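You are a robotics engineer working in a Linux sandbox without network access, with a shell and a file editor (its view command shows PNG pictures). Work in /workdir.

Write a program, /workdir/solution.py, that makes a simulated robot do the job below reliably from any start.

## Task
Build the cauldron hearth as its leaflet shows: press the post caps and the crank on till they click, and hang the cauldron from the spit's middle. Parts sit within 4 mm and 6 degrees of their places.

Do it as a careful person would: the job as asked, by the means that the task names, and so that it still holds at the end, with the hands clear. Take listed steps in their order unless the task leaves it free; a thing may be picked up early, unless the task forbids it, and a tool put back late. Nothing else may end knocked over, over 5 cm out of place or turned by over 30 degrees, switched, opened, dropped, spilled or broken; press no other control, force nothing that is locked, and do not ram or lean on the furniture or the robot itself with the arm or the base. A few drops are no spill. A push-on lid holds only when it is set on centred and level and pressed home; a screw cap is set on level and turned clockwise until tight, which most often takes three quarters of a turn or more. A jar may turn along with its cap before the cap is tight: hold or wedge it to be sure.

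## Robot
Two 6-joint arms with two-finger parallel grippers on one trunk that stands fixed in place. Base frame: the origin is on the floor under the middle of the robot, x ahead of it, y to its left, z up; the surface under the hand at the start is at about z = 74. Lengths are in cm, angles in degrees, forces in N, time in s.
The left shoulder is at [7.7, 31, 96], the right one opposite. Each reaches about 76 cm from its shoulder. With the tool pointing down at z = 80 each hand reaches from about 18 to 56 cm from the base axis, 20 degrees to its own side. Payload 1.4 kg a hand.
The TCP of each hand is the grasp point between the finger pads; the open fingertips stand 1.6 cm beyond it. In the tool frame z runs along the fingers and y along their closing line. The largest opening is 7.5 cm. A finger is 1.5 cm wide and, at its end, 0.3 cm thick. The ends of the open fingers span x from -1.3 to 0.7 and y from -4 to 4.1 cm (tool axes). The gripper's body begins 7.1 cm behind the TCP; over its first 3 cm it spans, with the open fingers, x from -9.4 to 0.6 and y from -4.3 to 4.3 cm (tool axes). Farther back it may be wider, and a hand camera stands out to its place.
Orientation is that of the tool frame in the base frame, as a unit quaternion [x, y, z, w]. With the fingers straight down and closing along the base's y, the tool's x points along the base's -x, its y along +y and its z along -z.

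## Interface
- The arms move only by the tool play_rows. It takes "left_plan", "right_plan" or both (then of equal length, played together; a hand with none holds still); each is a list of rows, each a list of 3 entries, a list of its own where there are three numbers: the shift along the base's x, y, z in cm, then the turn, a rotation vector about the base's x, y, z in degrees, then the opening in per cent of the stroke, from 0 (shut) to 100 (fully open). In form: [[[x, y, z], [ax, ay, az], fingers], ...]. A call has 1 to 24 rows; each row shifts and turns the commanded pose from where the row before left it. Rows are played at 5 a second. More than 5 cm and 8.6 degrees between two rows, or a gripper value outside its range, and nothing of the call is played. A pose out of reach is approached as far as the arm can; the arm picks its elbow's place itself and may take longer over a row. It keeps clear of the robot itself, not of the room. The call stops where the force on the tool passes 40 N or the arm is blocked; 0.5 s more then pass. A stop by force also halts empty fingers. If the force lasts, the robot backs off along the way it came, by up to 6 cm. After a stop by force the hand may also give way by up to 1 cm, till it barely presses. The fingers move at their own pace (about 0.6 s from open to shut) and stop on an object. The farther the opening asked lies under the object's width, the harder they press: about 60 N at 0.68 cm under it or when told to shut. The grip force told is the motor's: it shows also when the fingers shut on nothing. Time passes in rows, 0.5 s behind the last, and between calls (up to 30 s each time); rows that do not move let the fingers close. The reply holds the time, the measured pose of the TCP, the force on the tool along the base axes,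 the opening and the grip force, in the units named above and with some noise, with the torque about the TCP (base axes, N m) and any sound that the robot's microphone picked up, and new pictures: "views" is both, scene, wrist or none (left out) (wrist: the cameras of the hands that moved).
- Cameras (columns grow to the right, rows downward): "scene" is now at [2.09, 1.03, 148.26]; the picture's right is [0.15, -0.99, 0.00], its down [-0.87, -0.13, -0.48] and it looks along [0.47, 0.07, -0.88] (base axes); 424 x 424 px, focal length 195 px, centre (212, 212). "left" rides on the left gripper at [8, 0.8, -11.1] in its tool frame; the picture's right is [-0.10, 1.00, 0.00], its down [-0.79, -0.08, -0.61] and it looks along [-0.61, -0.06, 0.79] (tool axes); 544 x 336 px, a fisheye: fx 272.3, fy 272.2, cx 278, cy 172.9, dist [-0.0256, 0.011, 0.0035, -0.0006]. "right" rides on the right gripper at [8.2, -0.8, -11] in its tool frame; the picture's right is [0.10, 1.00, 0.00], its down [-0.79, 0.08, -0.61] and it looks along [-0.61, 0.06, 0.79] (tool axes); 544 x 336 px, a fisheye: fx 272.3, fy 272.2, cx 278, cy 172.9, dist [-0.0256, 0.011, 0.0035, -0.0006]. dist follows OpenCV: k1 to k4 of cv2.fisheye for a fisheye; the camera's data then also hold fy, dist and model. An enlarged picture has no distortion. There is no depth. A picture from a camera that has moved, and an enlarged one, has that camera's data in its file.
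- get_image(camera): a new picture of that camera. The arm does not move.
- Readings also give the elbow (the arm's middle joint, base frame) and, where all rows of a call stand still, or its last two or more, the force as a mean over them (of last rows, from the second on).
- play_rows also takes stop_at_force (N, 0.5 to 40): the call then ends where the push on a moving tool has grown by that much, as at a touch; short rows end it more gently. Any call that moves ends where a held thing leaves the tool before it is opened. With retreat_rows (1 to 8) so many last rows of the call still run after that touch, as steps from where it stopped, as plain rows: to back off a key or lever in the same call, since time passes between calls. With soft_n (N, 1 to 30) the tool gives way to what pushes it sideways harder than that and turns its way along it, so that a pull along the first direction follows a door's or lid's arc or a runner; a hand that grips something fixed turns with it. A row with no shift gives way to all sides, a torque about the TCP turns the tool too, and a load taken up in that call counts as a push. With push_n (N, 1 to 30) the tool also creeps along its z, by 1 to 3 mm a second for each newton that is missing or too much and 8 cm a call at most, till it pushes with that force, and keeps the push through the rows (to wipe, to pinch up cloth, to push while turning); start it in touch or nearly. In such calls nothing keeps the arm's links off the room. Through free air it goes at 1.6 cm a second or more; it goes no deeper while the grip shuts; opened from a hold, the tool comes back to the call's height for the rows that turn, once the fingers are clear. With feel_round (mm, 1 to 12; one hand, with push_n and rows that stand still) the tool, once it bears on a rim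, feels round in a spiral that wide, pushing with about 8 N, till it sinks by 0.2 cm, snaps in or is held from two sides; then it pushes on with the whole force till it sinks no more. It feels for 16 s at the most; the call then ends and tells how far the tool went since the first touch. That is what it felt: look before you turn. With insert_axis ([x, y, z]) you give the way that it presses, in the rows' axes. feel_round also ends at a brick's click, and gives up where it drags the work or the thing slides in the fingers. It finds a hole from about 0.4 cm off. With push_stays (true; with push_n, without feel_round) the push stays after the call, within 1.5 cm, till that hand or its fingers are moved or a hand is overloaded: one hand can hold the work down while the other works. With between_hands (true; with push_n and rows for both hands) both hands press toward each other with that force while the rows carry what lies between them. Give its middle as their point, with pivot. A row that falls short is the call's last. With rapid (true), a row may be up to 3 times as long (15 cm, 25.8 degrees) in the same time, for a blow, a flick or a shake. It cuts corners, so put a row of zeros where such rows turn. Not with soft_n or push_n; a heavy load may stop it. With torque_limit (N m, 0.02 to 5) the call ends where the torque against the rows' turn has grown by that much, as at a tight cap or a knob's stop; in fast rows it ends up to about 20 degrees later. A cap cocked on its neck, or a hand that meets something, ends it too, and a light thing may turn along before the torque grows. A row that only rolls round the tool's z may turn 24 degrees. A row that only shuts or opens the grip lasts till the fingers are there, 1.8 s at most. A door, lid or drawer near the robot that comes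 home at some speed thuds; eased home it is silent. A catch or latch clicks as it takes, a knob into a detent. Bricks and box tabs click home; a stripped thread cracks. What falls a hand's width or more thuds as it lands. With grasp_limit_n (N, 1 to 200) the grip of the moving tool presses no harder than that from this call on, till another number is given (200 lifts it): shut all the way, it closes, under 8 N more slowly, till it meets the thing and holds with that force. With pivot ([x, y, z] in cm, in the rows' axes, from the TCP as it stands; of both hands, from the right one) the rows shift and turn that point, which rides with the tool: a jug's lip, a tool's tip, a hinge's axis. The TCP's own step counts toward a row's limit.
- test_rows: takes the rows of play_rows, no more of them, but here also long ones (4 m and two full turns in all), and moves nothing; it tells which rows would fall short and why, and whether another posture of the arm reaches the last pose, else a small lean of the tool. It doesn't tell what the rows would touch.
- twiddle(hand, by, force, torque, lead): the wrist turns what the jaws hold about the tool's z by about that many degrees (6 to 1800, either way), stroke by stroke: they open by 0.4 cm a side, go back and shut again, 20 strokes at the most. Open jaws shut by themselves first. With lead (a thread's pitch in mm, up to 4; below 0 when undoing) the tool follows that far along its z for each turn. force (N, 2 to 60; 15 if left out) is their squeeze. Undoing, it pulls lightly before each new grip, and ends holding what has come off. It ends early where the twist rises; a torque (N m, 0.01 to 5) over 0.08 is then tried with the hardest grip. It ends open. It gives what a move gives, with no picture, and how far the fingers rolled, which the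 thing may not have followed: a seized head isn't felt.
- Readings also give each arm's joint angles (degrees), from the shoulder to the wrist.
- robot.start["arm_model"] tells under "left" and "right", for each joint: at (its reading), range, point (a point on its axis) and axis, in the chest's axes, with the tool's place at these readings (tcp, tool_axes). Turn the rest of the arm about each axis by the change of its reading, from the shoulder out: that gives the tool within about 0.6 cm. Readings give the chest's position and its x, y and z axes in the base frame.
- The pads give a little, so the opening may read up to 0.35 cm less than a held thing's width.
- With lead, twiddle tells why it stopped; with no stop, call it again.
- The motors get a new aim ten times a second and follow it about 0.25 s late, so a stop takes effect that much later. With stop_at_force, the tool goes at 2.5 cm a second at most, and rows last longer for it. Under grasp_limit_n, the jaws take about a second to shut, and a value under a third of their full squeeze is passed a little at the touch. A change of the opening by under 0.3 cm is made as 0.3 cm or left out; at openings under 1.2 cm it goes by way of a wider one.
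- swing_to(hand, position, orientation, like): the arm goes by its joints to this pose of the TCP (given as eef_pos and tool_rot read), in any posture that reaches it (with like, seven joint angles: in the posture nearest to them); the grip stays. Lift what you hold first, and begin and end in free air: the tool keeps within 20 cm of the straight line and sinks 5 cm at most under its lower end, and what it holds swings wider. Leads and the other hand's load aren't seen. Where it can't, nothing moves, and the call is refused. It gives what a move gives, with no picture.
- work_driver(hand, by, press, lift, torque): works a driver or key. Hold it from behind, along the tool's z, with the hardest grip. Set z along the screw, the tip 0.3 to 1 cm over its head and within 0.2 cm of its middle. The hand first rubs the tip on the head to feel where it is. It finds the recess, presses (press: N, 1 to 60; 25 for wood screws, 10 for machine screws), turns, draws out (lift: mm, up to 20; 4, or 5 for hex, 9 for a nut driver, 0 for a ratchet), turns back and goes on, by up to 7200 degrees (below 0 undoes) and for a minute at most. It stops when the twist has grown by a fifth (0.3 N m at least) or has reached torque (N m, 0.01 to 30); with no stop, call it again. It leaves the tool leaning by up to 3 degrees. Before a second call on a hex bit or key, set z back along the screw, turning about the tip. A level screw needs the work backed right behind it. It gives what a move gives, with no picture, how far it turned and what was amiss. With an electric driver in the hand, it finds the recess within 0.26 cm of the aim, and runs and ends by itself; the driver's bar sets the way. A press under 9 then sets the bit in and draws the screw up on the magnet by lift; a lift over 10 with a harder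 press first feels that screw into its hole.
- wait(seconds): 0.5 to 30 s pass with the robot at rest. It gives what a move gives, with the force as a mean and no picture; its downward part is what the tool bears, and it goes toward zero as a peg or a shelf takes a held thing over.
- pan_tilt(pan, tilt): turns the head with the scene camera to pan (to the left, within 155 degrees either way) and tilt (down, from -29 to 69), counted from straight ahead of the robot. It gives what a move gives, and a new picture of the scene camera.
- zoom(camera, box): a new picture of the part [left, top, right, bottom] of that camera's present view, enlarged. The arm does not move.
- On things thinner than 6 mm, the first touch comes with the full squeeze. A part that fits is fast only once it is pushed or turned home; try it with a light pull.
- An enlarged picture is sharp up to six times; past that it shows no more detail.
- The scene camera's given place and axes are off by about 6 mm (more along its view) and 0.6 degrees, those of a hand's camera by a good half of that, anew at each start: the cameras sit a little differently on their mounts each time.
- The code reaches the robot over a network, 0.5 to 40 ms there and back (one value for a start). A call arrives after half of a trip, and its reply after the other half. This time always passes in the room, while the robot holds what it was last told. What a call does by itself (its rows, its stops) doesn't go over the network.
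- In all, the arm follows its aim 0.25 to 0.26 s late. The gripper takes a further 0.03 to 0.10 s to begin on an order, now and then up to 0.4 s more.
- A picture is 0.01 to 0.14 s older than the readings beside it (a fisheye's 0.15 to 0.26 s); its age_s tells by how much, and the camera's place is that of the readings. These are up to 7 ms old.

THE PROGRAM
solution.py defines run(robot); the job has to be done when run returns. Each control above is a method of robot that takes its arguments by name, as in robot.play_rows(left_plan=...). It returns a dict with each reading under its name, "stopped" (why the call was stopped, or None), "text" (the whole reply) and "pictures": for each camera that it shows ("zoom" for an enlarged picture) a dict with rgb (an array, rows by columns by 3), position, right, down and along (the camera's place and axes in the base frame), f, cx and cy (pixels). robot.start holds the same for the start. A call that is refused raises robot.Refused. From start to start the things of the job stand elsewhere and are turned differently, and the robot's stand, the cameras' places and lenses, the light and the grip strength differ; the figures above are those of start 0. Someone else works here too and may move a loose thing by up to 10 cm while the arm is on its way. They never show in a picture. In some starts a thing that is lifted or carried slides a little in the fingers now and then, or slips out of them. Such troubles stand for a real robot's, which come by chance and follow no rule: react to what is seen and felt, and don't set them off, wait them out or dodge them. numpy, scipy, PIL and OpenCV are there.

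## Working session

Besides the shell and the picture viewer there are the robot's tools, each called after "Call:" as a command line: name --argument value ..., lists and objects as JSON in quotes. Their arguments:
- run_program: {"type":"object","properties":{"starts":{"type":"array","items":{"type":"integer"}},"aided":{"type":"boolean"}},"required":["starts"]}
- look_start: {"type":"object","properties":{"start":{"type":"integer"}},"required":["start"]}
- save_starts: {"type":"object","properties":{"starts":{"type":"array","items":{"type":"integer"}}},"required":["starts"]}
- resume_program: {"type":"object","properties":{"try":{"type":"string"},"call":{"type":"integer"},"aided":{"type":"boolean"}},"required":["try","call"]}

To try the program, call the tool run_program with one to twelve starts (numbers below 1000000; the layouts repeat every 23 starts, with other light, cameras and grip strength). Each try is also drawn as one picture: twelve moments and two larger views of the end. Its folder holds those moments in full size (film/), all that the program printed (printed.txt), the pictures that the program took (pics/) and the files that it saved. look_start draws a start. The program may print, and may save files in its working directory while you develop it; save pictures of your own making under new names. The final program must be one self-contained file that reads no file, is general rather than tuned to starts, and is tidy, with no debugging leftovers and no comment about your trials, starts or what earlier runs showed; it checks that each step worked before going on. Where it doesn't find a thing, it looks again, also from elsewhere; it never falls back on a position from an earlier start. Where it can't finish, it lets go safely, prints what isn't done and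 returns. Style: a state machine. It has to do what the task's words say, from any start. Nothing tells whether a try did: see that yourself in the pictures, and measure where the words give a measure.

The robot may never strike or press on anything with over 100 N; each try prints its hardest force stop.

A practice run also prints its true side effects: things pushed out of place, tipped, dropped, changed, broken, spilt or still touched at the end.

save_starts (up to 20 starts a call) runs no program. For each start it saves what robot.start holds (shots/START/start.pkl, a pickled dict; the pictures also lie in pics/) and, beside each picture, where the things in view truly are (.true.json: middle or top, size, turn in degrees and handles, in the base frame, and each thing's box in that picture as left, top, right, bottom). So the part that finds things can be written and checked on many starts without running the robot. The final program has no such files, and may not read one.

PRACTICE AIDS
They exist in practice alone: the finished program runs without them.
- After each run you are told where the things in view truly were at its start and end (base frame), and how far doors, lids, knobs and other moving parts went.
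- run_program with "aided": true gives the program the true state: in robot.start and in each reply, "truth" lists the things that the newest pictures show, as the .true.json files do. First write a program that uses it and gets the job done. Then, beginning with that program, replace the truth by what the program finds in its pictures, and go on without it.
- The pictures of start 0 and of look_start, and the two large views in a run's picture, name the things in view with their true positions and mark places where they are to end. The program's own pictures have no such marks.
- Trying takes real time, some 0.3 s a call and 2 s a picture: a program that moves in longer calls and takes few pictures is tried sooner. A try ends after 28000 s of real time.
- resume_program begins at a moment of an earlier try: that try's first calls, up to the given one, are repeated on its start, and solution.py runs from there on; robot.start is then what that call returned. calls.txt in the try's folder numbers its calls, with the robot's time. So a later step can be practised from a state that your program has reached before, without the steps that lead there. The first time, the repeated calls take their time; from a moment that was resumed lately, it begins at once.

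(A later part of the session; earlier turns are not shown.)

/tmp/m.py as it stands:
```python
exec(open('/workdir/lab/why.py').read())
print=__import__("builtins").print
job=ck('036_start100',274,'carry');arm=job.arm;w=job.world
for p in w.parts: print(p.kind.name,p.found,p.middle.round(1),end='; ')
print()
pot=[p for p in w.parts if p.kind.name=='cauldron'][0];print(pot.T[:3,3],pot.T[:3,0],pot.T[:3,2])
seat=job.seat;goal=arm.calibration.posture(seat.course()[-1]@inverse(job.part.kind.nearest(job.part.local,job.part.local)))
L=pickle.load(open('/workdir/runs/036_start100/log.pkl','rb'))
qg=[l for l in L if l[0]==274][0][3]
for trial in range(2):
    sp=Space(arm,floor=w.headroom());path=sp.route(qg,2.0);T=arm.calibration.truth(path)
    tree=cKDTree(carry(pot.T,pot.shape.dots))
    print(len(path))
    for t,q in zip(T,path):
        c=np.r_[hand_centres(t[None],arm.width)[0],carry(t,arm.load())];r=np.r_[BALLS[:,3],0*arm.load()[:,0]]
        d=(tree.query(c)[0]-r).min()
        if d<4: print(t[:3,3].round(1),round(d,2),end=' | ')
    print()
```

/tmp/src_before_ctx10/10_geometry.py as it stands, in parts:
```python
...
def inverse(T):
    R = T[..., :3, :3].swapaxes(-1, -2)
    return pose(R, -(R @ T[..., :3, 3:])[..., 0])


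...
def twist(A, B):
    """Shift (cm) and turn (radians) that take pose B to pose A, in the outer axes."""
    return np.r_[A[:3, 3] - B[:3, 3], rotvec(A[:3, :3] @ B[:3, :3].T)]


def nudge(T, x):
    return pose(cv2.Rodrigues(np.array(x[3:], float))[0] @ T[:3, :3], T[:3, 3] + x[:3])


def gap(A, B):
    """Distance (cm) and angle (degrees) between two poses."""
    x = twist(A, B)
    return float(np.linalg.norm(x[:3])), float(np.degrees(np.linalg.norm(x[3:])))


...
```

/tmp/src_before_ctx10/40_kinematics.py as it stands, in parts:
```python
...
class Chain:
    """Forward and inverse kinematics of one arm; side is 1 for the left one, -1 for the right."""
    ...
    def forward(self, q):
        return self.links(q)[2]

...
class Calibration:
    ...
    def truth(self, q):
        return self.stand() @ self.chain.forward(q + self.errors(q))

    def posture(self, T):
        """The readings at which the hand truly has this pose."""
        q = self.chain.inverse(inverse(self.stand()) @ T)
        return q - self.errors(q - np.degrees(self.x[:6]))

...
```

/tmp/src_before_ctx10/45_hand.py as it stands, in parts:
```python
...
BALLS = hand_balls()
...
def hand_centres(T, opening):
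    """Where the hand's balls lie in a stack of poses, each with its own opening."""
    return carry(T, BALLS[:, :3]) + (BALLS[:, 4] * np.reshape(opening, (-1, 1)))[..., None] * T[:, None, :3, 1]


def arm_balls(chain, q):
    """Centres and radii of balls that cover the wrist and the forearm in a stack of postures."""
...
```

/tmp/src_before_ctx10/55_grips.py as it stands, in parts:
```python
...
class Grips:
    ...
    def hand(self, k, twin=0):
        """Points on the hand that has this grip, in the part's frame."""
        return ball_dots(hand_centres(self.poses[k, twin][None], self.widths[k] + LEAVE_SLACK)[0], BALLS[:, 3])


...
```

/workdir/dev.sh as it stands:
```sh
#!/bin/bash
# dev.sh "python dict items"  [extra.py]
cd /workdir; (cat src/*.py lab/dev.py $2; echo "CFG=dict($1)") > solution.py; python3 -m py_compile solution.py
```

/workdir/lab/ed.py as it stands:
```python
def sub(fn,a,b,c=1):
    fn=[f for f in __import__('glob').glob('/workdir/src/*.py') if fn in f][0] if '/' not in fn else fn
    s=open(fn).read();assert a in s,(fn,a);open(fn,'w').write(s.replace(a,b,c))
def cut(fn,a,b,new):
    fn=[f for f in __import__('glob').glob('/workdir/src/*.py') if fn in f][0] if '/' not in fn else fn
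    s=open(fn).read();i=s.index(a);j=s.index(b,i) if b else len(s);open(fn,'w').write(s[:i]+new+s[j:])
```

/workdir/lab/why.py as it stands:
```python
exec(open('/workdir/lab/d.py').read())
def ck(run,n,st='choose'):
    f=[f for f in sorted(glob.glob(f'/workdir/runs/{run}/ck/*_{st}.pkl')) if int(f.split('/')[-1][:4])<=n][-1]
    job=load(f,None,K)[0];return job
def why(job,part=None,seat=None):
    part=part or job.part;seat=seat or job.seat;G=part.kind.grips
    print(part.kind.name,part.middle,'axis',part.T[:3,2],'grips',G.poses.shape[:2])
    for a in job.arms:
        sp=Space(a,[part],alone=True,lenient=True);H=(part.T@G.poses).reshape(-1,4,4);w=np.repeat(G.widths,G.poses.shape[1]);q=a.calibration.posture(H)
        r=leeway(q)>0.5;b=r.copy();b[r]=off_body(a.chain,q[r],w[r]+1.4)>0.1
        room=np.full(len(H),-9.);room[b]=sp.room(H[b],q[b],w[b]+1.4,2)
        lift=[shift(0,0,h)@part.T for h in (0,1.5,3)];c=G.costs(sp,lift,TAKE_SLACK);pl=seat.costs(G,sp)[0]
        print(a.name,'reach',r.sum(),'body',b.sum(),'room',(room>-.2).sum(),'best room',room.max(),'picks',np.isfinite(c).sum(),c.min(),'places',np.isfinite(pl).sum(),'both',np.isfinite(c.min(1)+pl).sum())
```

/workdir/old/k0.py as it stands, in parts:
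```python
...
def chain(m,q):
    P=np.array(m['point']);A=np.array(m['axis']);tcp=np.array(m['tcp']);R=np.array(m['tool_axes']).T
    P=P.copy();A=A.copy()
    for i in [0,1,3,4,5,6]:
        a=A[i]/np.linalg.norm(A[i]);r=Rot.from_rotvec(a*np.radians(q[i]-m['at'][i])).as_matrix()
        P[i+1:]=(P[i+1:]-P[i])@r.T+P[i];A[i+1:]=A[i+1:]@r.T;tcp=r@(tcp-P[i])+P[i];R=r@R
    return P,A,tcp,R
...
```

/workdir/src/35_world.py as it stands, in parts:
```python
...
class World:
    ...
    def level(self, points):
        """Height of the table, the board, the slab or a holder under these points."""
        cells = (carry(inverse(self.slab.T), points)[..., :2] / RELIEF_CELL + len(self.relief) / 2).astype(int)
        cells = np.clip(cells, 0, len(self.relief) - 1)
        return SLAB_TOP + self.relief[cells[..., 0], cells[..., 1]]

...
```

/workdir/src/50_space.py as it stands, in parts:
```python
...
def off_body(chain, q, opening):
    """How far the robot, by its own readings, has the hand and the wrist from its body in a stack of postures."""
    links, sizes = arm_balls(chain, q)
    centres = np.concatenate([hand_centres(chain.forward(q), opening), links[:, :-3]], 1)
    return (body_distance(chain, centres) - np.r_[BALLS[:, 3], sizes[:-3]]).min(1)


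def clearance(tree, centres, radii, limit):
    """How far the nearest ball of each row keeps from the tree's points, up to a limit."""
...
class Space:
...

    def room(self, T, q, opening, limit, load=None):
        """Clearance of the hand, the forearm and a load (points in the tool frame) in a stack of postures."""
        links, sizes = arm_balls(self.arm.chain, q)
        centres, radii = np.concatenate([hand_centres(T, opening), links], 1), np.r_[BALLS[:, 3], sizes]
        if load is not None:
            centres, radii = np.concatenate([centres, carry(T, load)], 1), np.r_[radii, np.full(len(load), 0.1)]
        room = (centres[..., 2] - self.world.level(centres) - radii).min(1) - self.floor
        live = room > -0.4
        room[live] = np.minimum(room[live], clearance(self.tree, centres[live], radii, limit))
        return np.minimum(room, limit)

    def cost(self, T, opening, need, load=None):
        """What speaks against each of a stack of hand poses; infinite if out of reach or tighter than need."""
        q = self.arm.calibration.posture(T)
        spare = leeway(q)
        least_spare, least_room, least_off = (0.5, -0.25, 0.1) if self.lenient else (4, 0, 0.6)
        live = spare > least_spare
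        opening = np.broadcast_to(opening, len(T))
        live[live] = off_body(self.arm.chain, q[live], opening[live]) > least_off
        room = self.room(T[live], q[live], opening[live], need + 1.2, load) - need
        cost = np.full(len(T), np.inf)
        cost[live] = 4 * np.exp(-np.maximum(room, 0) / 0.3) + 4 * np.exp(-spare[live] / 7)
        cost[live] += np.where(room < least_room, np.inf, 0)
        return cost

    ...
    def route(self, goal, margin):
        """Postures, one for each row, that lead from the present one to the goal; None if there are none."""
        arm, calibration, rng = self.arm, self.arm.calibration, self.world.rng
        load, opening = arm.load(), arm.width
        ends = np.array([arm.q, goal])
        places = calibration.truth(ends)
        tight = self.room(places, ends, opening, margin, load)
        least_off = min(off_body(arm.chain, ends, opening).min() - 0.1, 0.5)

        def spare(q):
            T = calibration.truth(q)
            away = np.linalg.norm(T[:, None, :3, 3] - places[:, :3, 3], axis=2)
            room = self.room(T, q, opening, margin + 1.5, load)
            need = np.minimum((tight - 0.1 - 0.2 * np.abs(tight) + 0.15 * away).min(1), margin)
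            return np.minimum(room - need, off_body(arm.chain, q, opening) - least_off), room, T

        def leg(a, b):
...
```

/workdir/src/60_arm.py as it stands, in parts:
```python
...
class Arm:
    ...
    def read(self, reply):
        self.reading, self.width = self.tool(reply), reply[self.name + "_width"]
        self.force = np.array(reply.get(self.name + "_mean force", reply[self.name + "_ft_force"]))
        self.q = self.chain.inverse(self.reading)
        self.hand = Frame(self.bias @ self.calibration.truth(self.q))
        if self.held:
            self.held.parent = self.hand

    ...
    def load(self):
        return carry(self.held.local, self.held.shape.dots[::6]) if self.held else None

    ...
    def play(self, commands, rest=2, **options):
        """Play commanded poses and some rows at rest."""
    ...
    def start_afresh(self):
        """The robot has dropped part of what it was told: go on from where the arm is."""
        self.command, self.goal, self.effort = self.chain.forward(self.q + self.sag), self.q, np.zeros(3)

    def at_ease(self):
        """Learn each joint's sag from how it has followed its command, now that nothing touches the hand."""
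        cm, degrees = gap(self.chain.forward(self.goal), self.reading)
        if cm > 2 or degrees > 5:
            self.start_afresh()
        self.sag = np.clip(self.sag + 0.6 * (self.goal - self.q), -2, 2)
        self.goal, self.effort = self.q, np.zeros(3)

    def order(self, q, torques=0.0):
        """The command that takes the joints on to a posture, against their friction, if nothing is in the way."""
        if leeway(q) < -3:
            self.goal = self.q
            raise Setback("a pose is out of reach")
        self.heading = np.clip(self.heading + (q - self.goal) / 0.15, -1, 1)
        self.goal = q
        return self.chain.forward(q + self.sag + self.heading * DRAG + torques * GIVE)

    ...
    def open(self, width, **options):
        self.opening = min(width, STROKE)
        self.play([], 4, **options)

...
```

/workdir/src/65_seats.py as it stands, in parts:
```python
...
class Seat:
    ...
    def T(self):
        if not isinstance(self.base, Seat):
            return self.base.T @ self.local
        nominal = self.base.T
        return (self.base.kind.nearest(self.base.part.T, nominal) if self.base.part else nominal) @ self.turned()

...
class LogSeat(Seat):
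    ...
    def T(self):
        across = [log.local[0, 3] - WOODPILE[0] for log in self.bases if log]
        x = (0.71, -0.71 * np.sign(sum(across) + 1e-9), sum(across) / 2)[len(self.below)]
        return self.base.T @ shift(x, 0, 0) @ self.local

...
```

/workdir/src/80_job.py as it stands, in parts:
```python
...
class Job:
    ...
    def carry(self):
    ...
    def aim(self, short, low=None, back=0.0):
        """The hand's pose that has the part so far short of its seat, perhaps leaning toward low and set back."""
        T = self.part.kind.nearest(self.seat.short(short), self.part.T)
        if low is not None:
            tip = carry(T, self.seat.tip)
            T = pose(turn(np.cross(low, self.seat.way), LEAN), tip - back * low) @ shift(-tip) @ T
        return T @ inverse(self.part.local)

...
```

```bash
cd /workdir && cat > /tmp/e2.py <<'EOF'
exec(open('/workdir/lab/ed.py').read())
cut('50_','    def room(self, T, q, opening, limit, load=None):','    def cost(self','''    def rooms(self, T, q, opening, limit, load=None):
        """How far the hand, the forearm and a load (points in the tool frame) keep from the ground,
        and how far from the things, in a stack of postures."""
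        links, sizes = arm_balls(self.arm.chain, q)
        centres, radii = np.concatenate([hand_centres(T, opening), links], 1), np.r_[BALLS[:, 3], sizes]
        if load is not None:
            centres, radii = np.concatenate([centres, carry(T, load)], 1), np.r_[radii, np.full(len(load), 0.1)]
        ground, things = (centres[..., 2] - self.world.level(centres) - radii).min(1), np.zeros(len(T))
        things[ground > -0.4] = clearance(self.tree, centres[ground > -0.4], radii, limit)
        return np.minimum([ground - self.floor, things], limit)

''')
sub('50_','room = self.room(T[live], q[live], opening[live], need + 1.2, load) - need','room = self.rooms(T[live], q[live], opening[live], need + 1.2, load).min(0) - need')
sub('50_','tight = self.room(places, ends, opening, margin, load)','tight = self.rooms(places, ends, opening, margin, load)[:, None]')
sub('50_','''            room = self.room(T, q, opening, margin + 1.5, load)
            need = np.minimum((tight - 0.1 - 0.2 * np.abs(tight) + 0.15 * away).min(1), margin)
            return np.minimum(room - need, off_body(arm.chain, q, opening) - least_off), room, T
''','''            rooms = self.rooms(T, q, opening, margin + 1.5, load)
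            needs = np.minimum((tight - 0.1 - 0.2 * np.abs(tight) + 0.15 * away).min(2), margin)
            return np.minimum((rooms - needs).min(0), off_body(arm.chain, q, opening) - least_off), rooms.min(0), T
''')
sub('/workdir/lab/why.py','sp.room(H[b],q[b],w[b]+1.4,2)','sp.rooms(H[b],q[b],w[b]+1.4,2).min(0)')
EOF
python3 /tmp/e2.py; grep -n "\.room(" src/*.py; python3 /tmp/m.py | tail -4 | cut -c1-600
```

```text
src/55_grips.py:19:            near = near[np.minimum(self.room(T, widths[near] + TAKE_SLACK), self.room(T, widths[near] / 2)) < 1.2]
src/55_grips.py:29:            keep = keep[self.room(self.poses[keep, 0] @ shift(0, 0, -back), self.widths[keep] + 0.5) > 0.15]
29
[38.1 28.6 80.2] 2.96 | [37.8 28.1 80.6] 2.98 | [37.5 27.6 81. ] 3.11 | [37.2 27.1 81.5] 3.31 | [36.8 26.6 81.9] 3.6 | [36.5 26.1 82.3] 3.7 | [36.1 25.6 82.7] 3.89 | [35.8 22.9 84.3] 3.95 | [36.7 21.2 84.7] 3.1 | [37.5 19.3 85.2] 2.62 | [38.2 17.3 85.6] 2.91 | 
29
[38.1 28.6 80.2] 2.96 | [37.8 28.1 80.6] 2.98 | [37.5 27.6 81. ] 3.11 | [37.2 27.1 81.5] 3.31 | [36.8 26.6 81.9] 3.6 | [36.5 26.1 82.3] 3.7 | [36.1 25.6 82.7] 3.89 | [35.8 22.9 84.3] 3.95 | [36.7 21.2 84.7] 3.1 | [37.5 19.3 85.2] 2.62 | [38.2 17.3 85.6] 2.91 | 
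```

```bash
cd /workdir && awk '$1>=345 && $1<=470' runs/036_start102/full.txt | cut -c1-125 | awk '{if($2=="at" && (++k%2)) next; print}' | head -70
```

```text
353 - pick 15s
354 see toadstool [0. 0.96] h 0.02 p 0.19 2.3 e [0.26 -0.39 0.01] tilt 1.9/2 ray 1.5%
355 - carry 4s
357 see toadstool [0.88 0.9] h 0.05 p 0.05 0.1 e [0.09 0.12 -0.02] tilt 0.8/1 ray 0.9%
360 see toadstool [0.89 0.96] h 0.04 p 0.02 0.1 e [0.07 0.09 0. ] tilt 14.1/14 ray 0.6%
361 at [-0.03 -0.51 2.31] [-10.6 -9.3 0.] F [-0.5 -0.1 0.3] w 2.50
363 at [-0.01 -0.45 2.29] [-10.4 -9.4 0.] F [0.2 0.2 0.] w 2.50
365 at [-0.02 -0.46 2.28] [-10.4 -9.4 0.] F [-0.1 0.2 0.1] w 2.50
367 at [-0.05 -0.52 2.19] [-10.7 -9.4 0.] F [0. -0.1 0.4] w 2.50
370 see toadstool [0.9 0.95] h 0.11 p 0.01 0.1 e [0.12 0.06 -0.01] tilt 14.1/14 ray 0.8%
371 at [0.03 -0.47 2.11] [-10.4 -9.5 0.] F [-0.3 0.1 0.4] w 2.50
373 at [-0.05 -0.44 1.96] [-10.5 -9.4 0.] F [-0.4 -0.1 0.2] w 2.50
375 at [-0.14 -0.54 1.88] [-10.8 -9.3 0.] F [0.4 -0.3 -0.3] w 2.50
377 at [-0.05 -0.57 1.9] [-10.7 -9.4 0.] F [0.3 0.2 -0.2] w 2.50
379 at [-0.09 -0.4 1.58] [-10.2 -9.1 0.] F [-0. 0. 3.6] w 2.50
381 at [-0.6 0.2 1.43] [0.4 1.1 -0.] F [-2.6 -0.3 6.5] w 2.50
383 at [-1. 0.12 2.69] [-0.1 1.4 -0.] F [-0.2 -0.1 -0.9] w 2.50
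385 see toadstool [0.88 0.94] h 0.12 p 0.01 0.2 e [0.15 0.09 -0.05] tilt 1.6/2 ray 1.1%
388 see toadstool [0.91 0.92] h 0.10 p 0.02 0.1 e [0.04 0.08 0.03] tilt 13.9/14 ray 0.4%
389 at [-0.47 -0.04 2.39] [9.3 10.4 -0.] F [-0.6 -0.3 0.4] w 2.50
391 at [-0.54 -0.03 2.25] [9.3 10.6 -0.] F [-0.5 0.1 0.3] w 2.50
393 at [-0.52 -0.05 2.17] [9.4 10.6 -0.] F [-0.5 -0.3 0.3] w 2.50
395 at [-0.52 -0.06 2.18] [9.2 10.6 -0.] F [-0.6 -0.2 -0.] w 2.50
398 see toadstool [0.87 0.94] h 0.01 p 0.01 0.1 e [0.12 0.08 -0.05] tilt 14.4/14 ray 0.9%
399 at [-0.64 -0.04 1.88] [9.1 11.1 -0.] F [-0.1 -0.1 0.5] w 2.50
401 at [-0.68 -0.09 1.84] [9.1 11.1 -0.] F [0.2 -0. -0.5] w 2.50
403 at [-0.6 -0. 1.96] [9.3 10.8 -0.] F [1.6 0.4 -0.3] w 2.50
405 at [-0.64 -0.08 1.87] [9.2 10.7 -0.] F [0.2 0.1 -0.6] w 2.50
407 at [-0.76 -0.06 1.63] [9.3 11.3 -0.] F [-1. -0.4 3.5] w 2.50
409 at [0.44 -0.44 1.47] [-0.6 -0.5 0.] F [-1. -2.2 7.2] w 2.50
411 at [0.13 -1.18 2.24] [-1.8 0.9 0.] F [-0.1 0.2 -1.2] w 2.50
413 see toadstool [0.87 0.92] h 0.06 p 0.01 0.3 e [0.15 0.08 -0.03] tilt 2.3/2 ray 1.0%
416 see toadstool [0.88 0.92] h 0.12 p 0.01 0.1 e [0.08 0.07 -0.09] tilt 14.5/15 ray 0.9%
417 at [-0.07 -0.38 2.47] [-14.4 0.5 0.] F [0. -0.1 0.4] w 2.50
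419 at [-0.14 -0.4 2.37] [-14.7 0.5 0.] F [-0.8 -0.6 0.] w 2.50
421 at [-0.02 -0.39 2.4] [-14.5 0.1 0.] F [0.6 0.8 -0.4] w 2.50
423 at [-0.07 -0.39 2.37] [-14.4 0.2 0.] F [-0. 0.3 -0.4] w 2.50
425 see toadstool [0.87 0.92] h 0.10 p 0.00 0.0 e [0.1 0.14 -0.08] tilt 14.4/14 ray 1.2%
427 at [-0.11 -0.42 2.09] [-14.3 0.3 0.] F [0.2 0.2 0.1] w 2.50
429 at [-0.18 -0.55 1.94] [-14.7 0.5 0.] F [-0.4 -0.4 0.2] w 2.50
431 at [-0.08 -0.4 2.02] [-14.4 0.4 0.] F [0.6 0.9 0.2] w 2.50
433 at [-0.28 -0.43 1.52] [-14.5 0.8 0.] F [-0.2 -0.4 2.3] w 2.50
435 at [-0.54 1. 1.46] [1.7 1.3 -0.] F [-0.6 0.9 6.8] w 2.50
437 at [-1.04 0.94 2.73] [1.3 1.7 -0.] F [0.6 0.1 -1.3] w 2.50
439 see toadstool [0.91 0.92] h 0.11 p 0.01 0.1 e [0.09 0.14 0.02] tilt 2.2/2 ray 0.9%
442 see toadstool [0.89 0.96] h 0.05 p 0.00 0.1 e [0.11 0.09 -0.01] tilt 13.8/14 ray 0.8%
443 at [-0.13 -0.53 2.34] [-10.3 -9.4 0.] F [-0.3 -0.2 0.5] w 2.50
445 at [-0.22 -0.71 2.01] [-11. -9.2 0.] F [-0.4 -1.1 -0.] w 2.50
447 at [-0.07 -0.59 2.23] [-10.5 -9.7 0.] F [0.8 0.2 -0.8] w 2.50
449 at [-0.04 -0.63 2.2] [-10.5 -9.6 0.] F [-0. -0.3 -0.] w 2.50
452 see toadstool [0.9 0.95] h 0.07 p 0.00 0.1 e [0.08 0.15 -0.01] tilt 14.2/14 ray 0.9%
453 at [-0.08 -0.57 2.07] [-10.5 -9.3 0.] F [-0.7 -0.6 0.3] w 2.50
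455 at [-0.09 -0.57 1.93] [-10.6 -9.5 0.] F [0.4 0.2 0.2] w 2.50
457 at [-0.13 -0.5 1.95] [-10.3 -9.3 0.] F [-0.2 0.4 0.1] w 2.50
459 at [-0.1 -0.59 1.95] [-10.6 -9.6 0.] F [0.2 0.2 -0.3] w 2.50
461 at [-0.24 -0.55 1.57] [-10.5 -9.1 0.] F [-0.4 0.1 3.9] w 2.50
463 at [-0.66 0. 1.4] [0.2 1. -0.] F [-2.3 -0.8 6.6] w 2.50
465 at [-1.1 -0.1 2.45] [-0.4 1.4 -0.] F [0. -0. -0.6] w 2.50
467 see toadstool [0.9 0.94] h 0.10 p 0.02 0.1 e [0.12 0.08 -0.05] tilt 1.6/2 ray 1.0%
470 see toadstool [0.92 0.92] h 0.15 p 0.02 0.1 e [0.07 0.06 -0.02] tilt 13.9/14 ray 0.6%
```

```bash
cd /workdir && cat > /tmp/m.py <<'EOF'
exec(open('/workdir/lab/why.py').read())
print=__import__("builtins").print
L=pickle.load(open('/workdir/runs/036_start102/log.pkl','rb'))
for n,arm,st,q,cmd,F,tq,w in L:
    if 355<=n<=380:
        ch=Chain(1 if arm=='left' else -1);print(n,arm[0],q.round(1),'cmd-q',(ch.inverse(cmd)-q).round(2),ch.forward(q)[:3,3].round(2))
job=ck('036_start102',356,'insert');arm=job.arm
print(job.part.local, job.tip, job.seat.T, arm.sag, arm.bias)
T=job.aim(2.3,np.array([-.21,.21,0]),1);q=arm.calibration.posture(T);print(q,twist(arm.calibration.truth(q),T))
EOF
python3 /tmp/m.py
```

```text
355 r [ 39.1  16.5 120.5   8.2  89.5  -9.6] cmd-q [-0.29 -1.14  2.26 -3.19 -1.74  0.18] [38.   -4.77 85.24]
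358 r [ 47.4  19.8 123.    2.9 106.3  -9.1] cmd-q [-0.5  -0.71  2.39 -3.65 -1.78 -0.23] [37.02 -4.13 83.42]
361 r [ 47.3  20.5 123.5   1.4 106.2  -9.2] cmd-q [-0.57 -0.59  2.39 -3.49 -1.96 -0.25] [37.14 -4.13 82.95]
362 r [ 47.3  20.5 123.5   1.4 106.2  -9.2] cmd-q [-0.57 -0.55  2.39 -3.49 -2.08 -0.34] [37.14 -4.13 82.95]
363 r [ 47.3  20.5 123.5   1.1 106.1  -9.5] cmd-q [-0.56 -0.52  2.3  -3.22 -2.02 -0.18] [37.16 -4.08 82.94]
364 r [ 47.3  20.4 123.6   1.1 106.1  -9.5] cmd-q [-0.54 -0.46  2.27 -3.2  -1.91 -0.03] [37.15 -4.09 82.94]
365 r [ 47.3  20.5 123.6   1.1 106.1  -9.5] cmd-q [-0.53 -0.43  2.26 -3.18 -1.81  0.12] [37.15 -4.09 82.93]
366 r [ 47.3  20.5 123.6   1.1 106.2  -9.1] cmd-q [-0.5  -0.4   2.26 -3.2  -1.81 -0.08] [37.15 -4.11 82.92]
367 r [ 47.3  20.6 123.6   1.1 106.3  -9.5] cmd-q [-0.57 -0.51  2.24 -3.2  -1.95 -0.01] [37.11 -4.13 82.83]
368 r [ 47.3  20.6 123.6   1.1 106.3  -9.5] cmd-q [-0.61 -0.73  2.24 -3.2  -2.13  0.17] [37.14 -4.16 82.84]
371 r [ 47.1  20.7 123.8   0.5 106.1  -9.6] cmd-q [-0.67 -0.29  2.35 -3.38 -2.2  -0.19] [37.27 -4.2  82.77]
372 r [ 46.9  20.9 123.9   0.3 105.6  -9.8] cmd-q [-0.44 -0.31  2.25 -3.21 -1.67 -0.07] [37.24 -4.21 82.61]
373 r [ 47.2  20.9 123.9   0.3 106.1  -9.7] cmd-q [-0.43 -0.32  2.25 -3.18 -1.61 -0.05] [37.19 -4.16 82.62]
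374 r [ 47.1  21.1 123.9   0.2 105.9  -9.8] cmd-q [-0.41 -0.48  2.21 -3.08 -1.52  0.06] [37.21 -4.23 82.49]
375 r [ 47.3  21.  123.8   0.6 106.3  -9.5] cmd-q [-0.54 -0.83  2.32 -3.48 -1.76 -0.08] [37.11 -4.23 82.52]
376 r [ 47.2  21.  123.9   0.4 106.3  -9.6] cmd-q [-0.64 -1.08  2.24 -3.27 -2.11 -0.24] [37.19 -4.27 82.55]
377 r [ 47.2  21.  123.9   0.4 106.3  -9.6] cmd-q [-0.69 -1.18  2.24 -3.27 -2.31 -0.3 ] [37.19 -4.27 82.55]
378 r [ 47.2  21.  123.9   0.4 106.3  -9.6] cmd-q [-0.74 -1.22  2.24 -3.27 -2.37 -0.36] [37.19 -4.27 82.55]
379 r [ 47.1  21.4 124.1  -0.4 105.7  -9.7] cmd-q [-0.67  0.18  2.8  -2.26 -2.56  0.1 ] [37.18 -4.14 82.25]
380 r [ 47.9  21.4 124.1  -1.  104.9  -8.3] cmd-q [ 0.07  0.24  2.63 -1.63 -4.31  0.85] [36.73 -3.3  82.27]
[[-0.87 -0.02 -0.49  1.63]
 [ 0.    1.   -0.04  0.17]
 [ 0.49 -0.04 -0.87  3.71]
 [ 0.    0.    0.    1.  ]] [1.63 0.17 3.71] [[ 1.   -0.01  0.   37.8 ]
 [ 0.01  1.    0.   -6.63]
 [-0.   -0.    1.   75.5 ]
 [ 0.    0.    0.    1.  ]] [-0.51 -0.88  2.   -2.   -1.73  0.29] [[1. 0. 0. 0.]
 [0. 1. 0. 0.]
 [0. 0. 1. 0.]
 [0. 0. 0. 1.]]
[ 47.18  20.55 123.68  -0.11 105.95  -9.64] [-0. -0. -0. -0.  0. -0.]
```

```bash
cd /workdir && cat > /tmp/m.py <<'EOF'
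exec(open('/workdir/lab/why.py').read())
print=__import__("builtins").print
L=pickle.load(open('/workdir/runs/036_start102/log.pkl','rb'))
for n,arm,st,q,cmd,F,tq,w in L:
    ch=Chain(1 if arm=='left' else -1);x=twist(cmd,ch.forward(q))
    if n<=358 and arm=='right' and np.linalg.norm(x[:3])<2.5: print(n,st[:4],q.round().astype(int),(ch.inverse(cmd)-q).round(1),x[:3].round(1),np.degrees(x[3:]).round(1))
EOF
python3 /tmp/m.py | awk 'NR%3==0' | tr -s ' ' | head -40; awk '$1<=358 && (/setback/ || / > /)' runs/036_start102/full.txt | cut -c1-200
```

```text
34 cali [ 34 5 131 13 79 -79] [ 0.1 0.3 0.1 -0.5 -0.5 -0.5] [-0. 0.2 -0.1] [ 0.2 -0.1 0.7]
41 cali [15 51 58 71 58 15] [-0.2 0.8 -0.4 0.3 -0.4 -0.6] [ 0. -0.1 -0.4] [0.3 0.4 0.4]
47 cali [ 55 56 44 81 122 78] [ 0.2 0.4 0.1 0.3 0.4 -0.1] [-0.1 -0.1 -0.3] [-0.8 0.1 0.3]
53 cali [ 26 39 75 68 63 -97] [-1.5 1.3 -1.8 -3. -3.6 -3.7] [2.2 0.9 0.2] [ 5.5 -3.3 1.8]
59 insp [ 21 39 93 64 111 42] [ 0.2 -3.1 3.8 -3.7 -0.2 0.4] [-0.1 0.1 0.1] [ 1.3 -2.9 -0.2]
206 pick [-28 -4 101 76 91 -11] [-1.5 -1.7 1.7 -1.5 -1.6 -0.7] [-0.2 -0.1 -0.1] [ 0.6 -2. -0.6]
211 pick [ 48 34 106 33 92 45] [ 0.4 -2.3 3.2 -3.7 0.6 1.1] [-0. 0.1 0.2] [ 1.8 -2.2 -0.8]
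214 pick [ 48 33 106 33 92 45] [ 0.4 -2.4 3.4 -3.8 0.8 1.2] [-0.1 0.1 0.2] [ 1.7 -2.3 -0.9]
217 pick [ 48 33 106 33 92 45] [ 0.3 -2.1 3.3 -3.5 0.6 1.1] [-0.1 -0. 0.1] [ 1.5 -1.9 -0.9]
220 pick [ 48 35 106 31 92 45] [ 0.3 -1.7 3.7 -4.1 0.3 0.6] [-0.3 -0.1 -0.3] [ 1.4 -1.5 -0.4]
223 pick [ 48 35 107 30 92 45] [ 0.4 -1.6 3.2 -3.8 0.4 0.9] [-0.2 0. -0.2] [ 1.4 -1.6 -0.6]
226 pick [ 48 35 107 30 92 45] [ 0.3 -1.5 3.3 -3.8 0.5 0.9] [-0.2 -0. -0.2] [ 1.3 -1.7 -0.6]
230 carr [ 54 34 91 31 114 48] [ 0.6 -1.5 3.7 -5. 0.9 0.1] [-0.1 0.3 -0.1] [ 1.8 -2.2 0.1]
237 inse [ 54 37 92 29 115 48] [ 0.4 -1.5 4.3 -4.6 0.7 0.1] [-0.3 -0.2 -0.4] [ 1.1 -1.6 0. ]
240 inse [ 54 37 91 29 115 48] [ 0.3 -2. 4.4 -4.9 0.3 0. ] [-0.2 -0.1 -0.1] [ 1.9 -1.7 0.1]
243 inse [ 54 37 91 30 114 48] [ 0.4 -2.2 4.5 -5. 0.4 0.4] [-0.3 0. 0. ] [ 2.2 -1.8 -0.1]
247 inse [ 54 37 91 29 114 48] [ 0.4 -1.5 4.3 -4.7 0.7 -0. ] [-0.3 -0.2 -0.4] [ 1.2 -1.6 0.2]
250 inse [ 54 37 92 29 114 48] [ 0.4 -1.9 4. -4.6 0.5 0.2] [-0.2 0.1 0. ] [ 1.8 -1.9 0.1]
253 inse [ 54 38 92 27 114 48] [ 0.3 -1.2 4. -4.6 0.4 0.2] [-0.3 -0.1 -0.5] [ 1.4 -1.3 -0. ]
256 inse [ 54 39 93 27 113 48] [ 0.5 -1.6 3.8 -4.3 0.7 0.2] [-0.2 -0. -0.1] [ 1.4 -1.7 0. ]
259 push [ 53 39 92 28 113 48] [ 0.3 -1.4 3.7 -4.3 0.2 0.3] [-0.2 -0. -0.3] [ 1.6 -1.3 -0.1]
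263 push [ 53 40 92 27 113 48] [ 0.2 -1.4 4.3 -4.9 -0.1 0.2] [-0.3 -0.1 -0.5] [ 1.7 -1.1 0.1]
266 push [ 53 40 92 27 112 48] [ 0.4 -1.9 4.4 -5. 0.9 0.5] [-0.2 -0.1 -0.1] [ 1.7 -2.1 -0.4]
269 push [ 53 40 92 27 113 48] [ 0.3 -1.3 3.9 -4.6 0.6 0. ] [-0.2 -0.2 -0.4] [ 1.3 -1.6 0. ]
272 rele [ 55 36 88 36 113 49] [ 0.5 -2.3 3.8 -3.9 0.9 0.5] [-0.2 0. 0.3] [ 1.8 -2. -0.3]
277 pick [ 34 22 124 28 90 44] [-0. -1.4 3.2 -3.6 0. 0.9] [-0.2 -0.1 -0.3] [ 1.1 -1.5 -1. ]
281 pick [ 34 22 125 26 91 45] [ 0.3 -1.9 3.3 -3.9 0.7 0.9] [-0.1 -0.1 -0.2] [ 0.9 -2.4 -0.7]
284 pick [ 34 22 126 26 91 45] [ 0.3 -1.7 2.9 -3.4 0.5 1. ] [-0.2 -0. -0.1] [ 1. -2. -0.8]
287 pick [ 34 25 126 23 91 45] [-0.1 -1.4 3.3 -3.9 0. 0.8] [-0.3 -0.2 -0.3] [ 1.2 -1.6 -0.9]
290 pick [ 34 24 126 23 91 45] [ 0.3 -1.6 3. -3.6 0.5 1. ] [-0.2 -0. -0.1] [ 0.9 -2. -0.7]
293 pick [ 34 25 126 23 91 45] [ 0.2 -1.5 3.1 -3.7 0.4 0.8] [-0.2 -0.1 -0.2] [ 0.9 -1.9 -0.7]
299 inse [ 49 44 76 44 102 44] [ 0.2 -1.9 4.5 -4.6 0.2 0.1] [-0.2 0. -0.4] [ 1.4 -1.5 0.1]
303 inse [ 49 44 76 44 101 44] [ 0.3 -2.7 5.2 -5.2 0.3 0.5] [-0.2 0.1 -0. ] [ 2. -1.9 -0.3]
306 inse [ 49 44 76 44 101 44] [ 0.2 -2.5 4.8 -4.7 0.4 0.6] [-0.2 -0. 0. ] [ 1.7 -1.8 -0.4]
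310 inse [ 48 44 76 43 101 44] [ 0.1 -2.1 4.8 -4.7 0.3 0.4] [-0.2 -0.2 -0.3] [ 1.4 -1.5 -0.4]
313 inse [ 48 44 77 43 101 44] [ 0.2 -2.1 4.5 -4.4 0.5 0.8] [-0.2 -0.1 -0.3] [ 1.4 -1.6 -0.7]
316 inse [ 48 44 76 44 101 44] [ 0.2 -2.4 5. -5. 0.3 0.3] [-0.1 -0. -0.2] [ 1.7 -1.8 -0.2]
319 inse [ 48 45 78 41 101 44] [ 0.2 -1.7 4.3 -4.2 0.2 0.6] [-0.3 -0.1 -0.4] [ 1.3 -1.2 -0.5]
322 push [ 48 46 77 42 100 44] [ 0.1 -1.9 4.1 -4.1 0.2 0.3] [-0.1 -0.1 -0.2] [ 1.3 -1.3 -0.2]
326 push [ 48 46 76 43 100 43] [-0. -2.5 4.5 -4.4 -0.4 0.3] [-0.1 -0. 0.1] [ 2.1 -1.3 -0.2]
```

```bash
cd /workdir && cat > /tmp/m.py <<'EOF'
exec(open('/workdir/lab/why.py').read())
print=__import__("builtins").print
L=pickle.load(open('/workdir/runs/036_start102/log.pkl','rb'))
for n,arm,st,q,cmd,F,tq,w in L:
    ch=Chain(1 if arm=='left' else -1);x=twist(cmd,ch.forward(q))
    if 47<=n<=62 and arm=='right': print(n,st[:4],q.round().astype(int),ch.forward(q)[:3,3].round(),x[:3].round(1),np.degrees(x[3:]).round(1),F.round())
import os
for r in sorted(glob.glob('/workdir/runs/03[3-6]_*')):
    L=pickle.load(open(r+'/log.pkl','rb'));out=[]
    for a in ('left','right'):
        ch=Chain(1 if a=='left' else -1)
        S=np.array([np.abs(ch.inverse(cmd)-q).max() for n,arm,st,q,cmd,F,tq,w in L if arm==a and st=='pick' and gap(cmd,ch.forward(q))[0]<1])
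        out.append(np.percentile(S,[50,90]).round(1) if len(S) else '')
    print(r[-12:],*out,end=' | ')
EOF
python3 /tmp/m.py | tr -s ' '; sed -n 47,62p runs/036_start102/calls.txt | tr '\n' ';'
```

```text
47 cali [ 55 56 44 81 122 78] [38. 6. 88.] [-0.1 -0.1 -0.3] [-0.8 0.1 0.3] [-1. -1. -0.]
49 cali [ 23 61 40 74 58 -47] [49. -6. 86.] [-2.1 -0.9 0.1] [-2.1 5.6 0.1] [-5. -1. -1.]
51 cali [ 22 53 50 78 61 -87] [49. -8. 88.] [-1. -0.6 0.5] [1.3 3.5 0.8] [ 0. 1. -1.]
53 cali [ 26 39 75 68 63 -97] [44. -8. 88.] [2.2 0.9 0.2] [ 5.5 -3.3 1.8] [ 2. 1. -0.]
55 insp [ -2 32 98 26 79 -83] [ 54. -33. 84.] [-0.3 -0.3 -0.3] [ 2. 1.4 -0.5] [-0. 0. 0.]
57 insp [ 11 59 55 55 122 10] [ 56. -29. 83.] [-0.3 -0.1 -0.3] [ 0.8 -1.5 0.2] [-3. -1. 0.]
59 insp [ 21 39 93 64 111 42] [ 36. -22. 82.] [-0.1 0.1 0.1] [ 1.3 -2.9 -0.2] [ 1. 1. -1.]
61 insp [-11 20 118 41 63 -17] [ 35. -29. 84.] [-0. -0.1 0. ] [ 1.9 -1.8 -1.2] [ 2. -0. -0.]
/033_start51 [0.6 1. ] [0.5 1. ] | /033_start55 [0.5 0.8] [1.2 2.4] | /033_start70 [0.4 0.7] [0.5 1. ] | /033_start72 [0.5 0.8] [0.5 0.9] | /033_start75 [0.4 0.7] [0.6 0.9] | /033_start77 [0.5 0.8] [0.5 0.8] | /034_start92 [0.5 0.9] [0.6 1. ] | /034_start93 [0.6 1.1] [0.6 1.4] | /034_start94 [1.9 3.4] [0.6 0.9] | /034_start95 [0.5 0.9] [0.7 1.2] | /034_start96 [0.7 1.1] [0.4 0.9] | /034_start97 [0.5 0.7] [0.5 0.9] | /035_start92 | 036_start100 [0.6 0.8] [0.6 0.7] | 036_start101 [0.8 1.3] [0.6 1.2] | 036_start102 [0.5 0.8] [3.6 5.1] | 036_start103 [0.5 0.8] [0.5 1. ] | /036_start98 [0.5 1.1] [0.6 1.3] | /036_start99 [0.5 0.8] [0.6 1. ] | 47 108.0 s play_rows;48 108.0 s zoom;49 114.0 s play_rows;50 114.0 s zoom;51 117.0 s play_rows;52 117.0 s zoom;53 119.5 s play_rows;54 119.5 s zoom;55 124.1 s play_rows;56 124.1 s zoom;57 130.1 s play_rows;58 130.1 s zoom;59 137.0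 s play_rows;60 137.0 s zoom;61 141.3 s play_rows;62 141.3 s zoom;
```

```bash
cd /workdir && cat > /tmp/e3.py <<'EOF'
exec(open('/workdir/lab/ed.py').read())
cut('60_','    def at_ease(self):','    def order(','''    def lags(self, cm):
        return max(np.divide(gap(self.chain.forward(self.goal), self.reading), (1, 2.5))) > cm

    def at_ease(self):
        """Learn each joint's sag from how it has followed its command, now that nothing touches the hand.

        More than a joint can sag means that the robot's command differs from the one on record."""
        if self.lags(1):
            self.play([], 5)
        if self.lags(2):
            self.start_afresh()
        sag = self.sag + 0.6 * (self.goal - self.q)
        self.sag = np.clip(sag, -0.8, 0.8)
        self.command = nudge(self.command, twist(*self.chain.forward(self.q + [self.sag, sag])))
        self.goal, self.effort = self.q, np.zeros(3)

''')
EOF
python3 /tmp/e3.py; sed -n '/^def twist/,/^def spread/p' src/10_geometry.py | head -50
./dev.sh "v=0"
```

```text
def twist(A, B):
    """Shift (cm) and turn (radians) that take pose B to pose A, in the outer axes."""
    return np.r_[A[:3, 3] - B[:3, 3], rotvec(A[:3, :3] @ B[:3, :3].T)]


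def nudge(T, x):
    return pose(cv2.Rodrigues(np.array(x[3:], float))[0] @ T[:3, :3], T[:3, 3] + x[:3])


def gap(A, B):
    """Distance (cm) and angle (degrees) between two poses."""
    x = twist(A, B)
    return float(np.linalg.norm(x[:3])), float(np.degrees(np.linalg.norm(x[3:])))


def spread(cm, degrees, axes=None):
```

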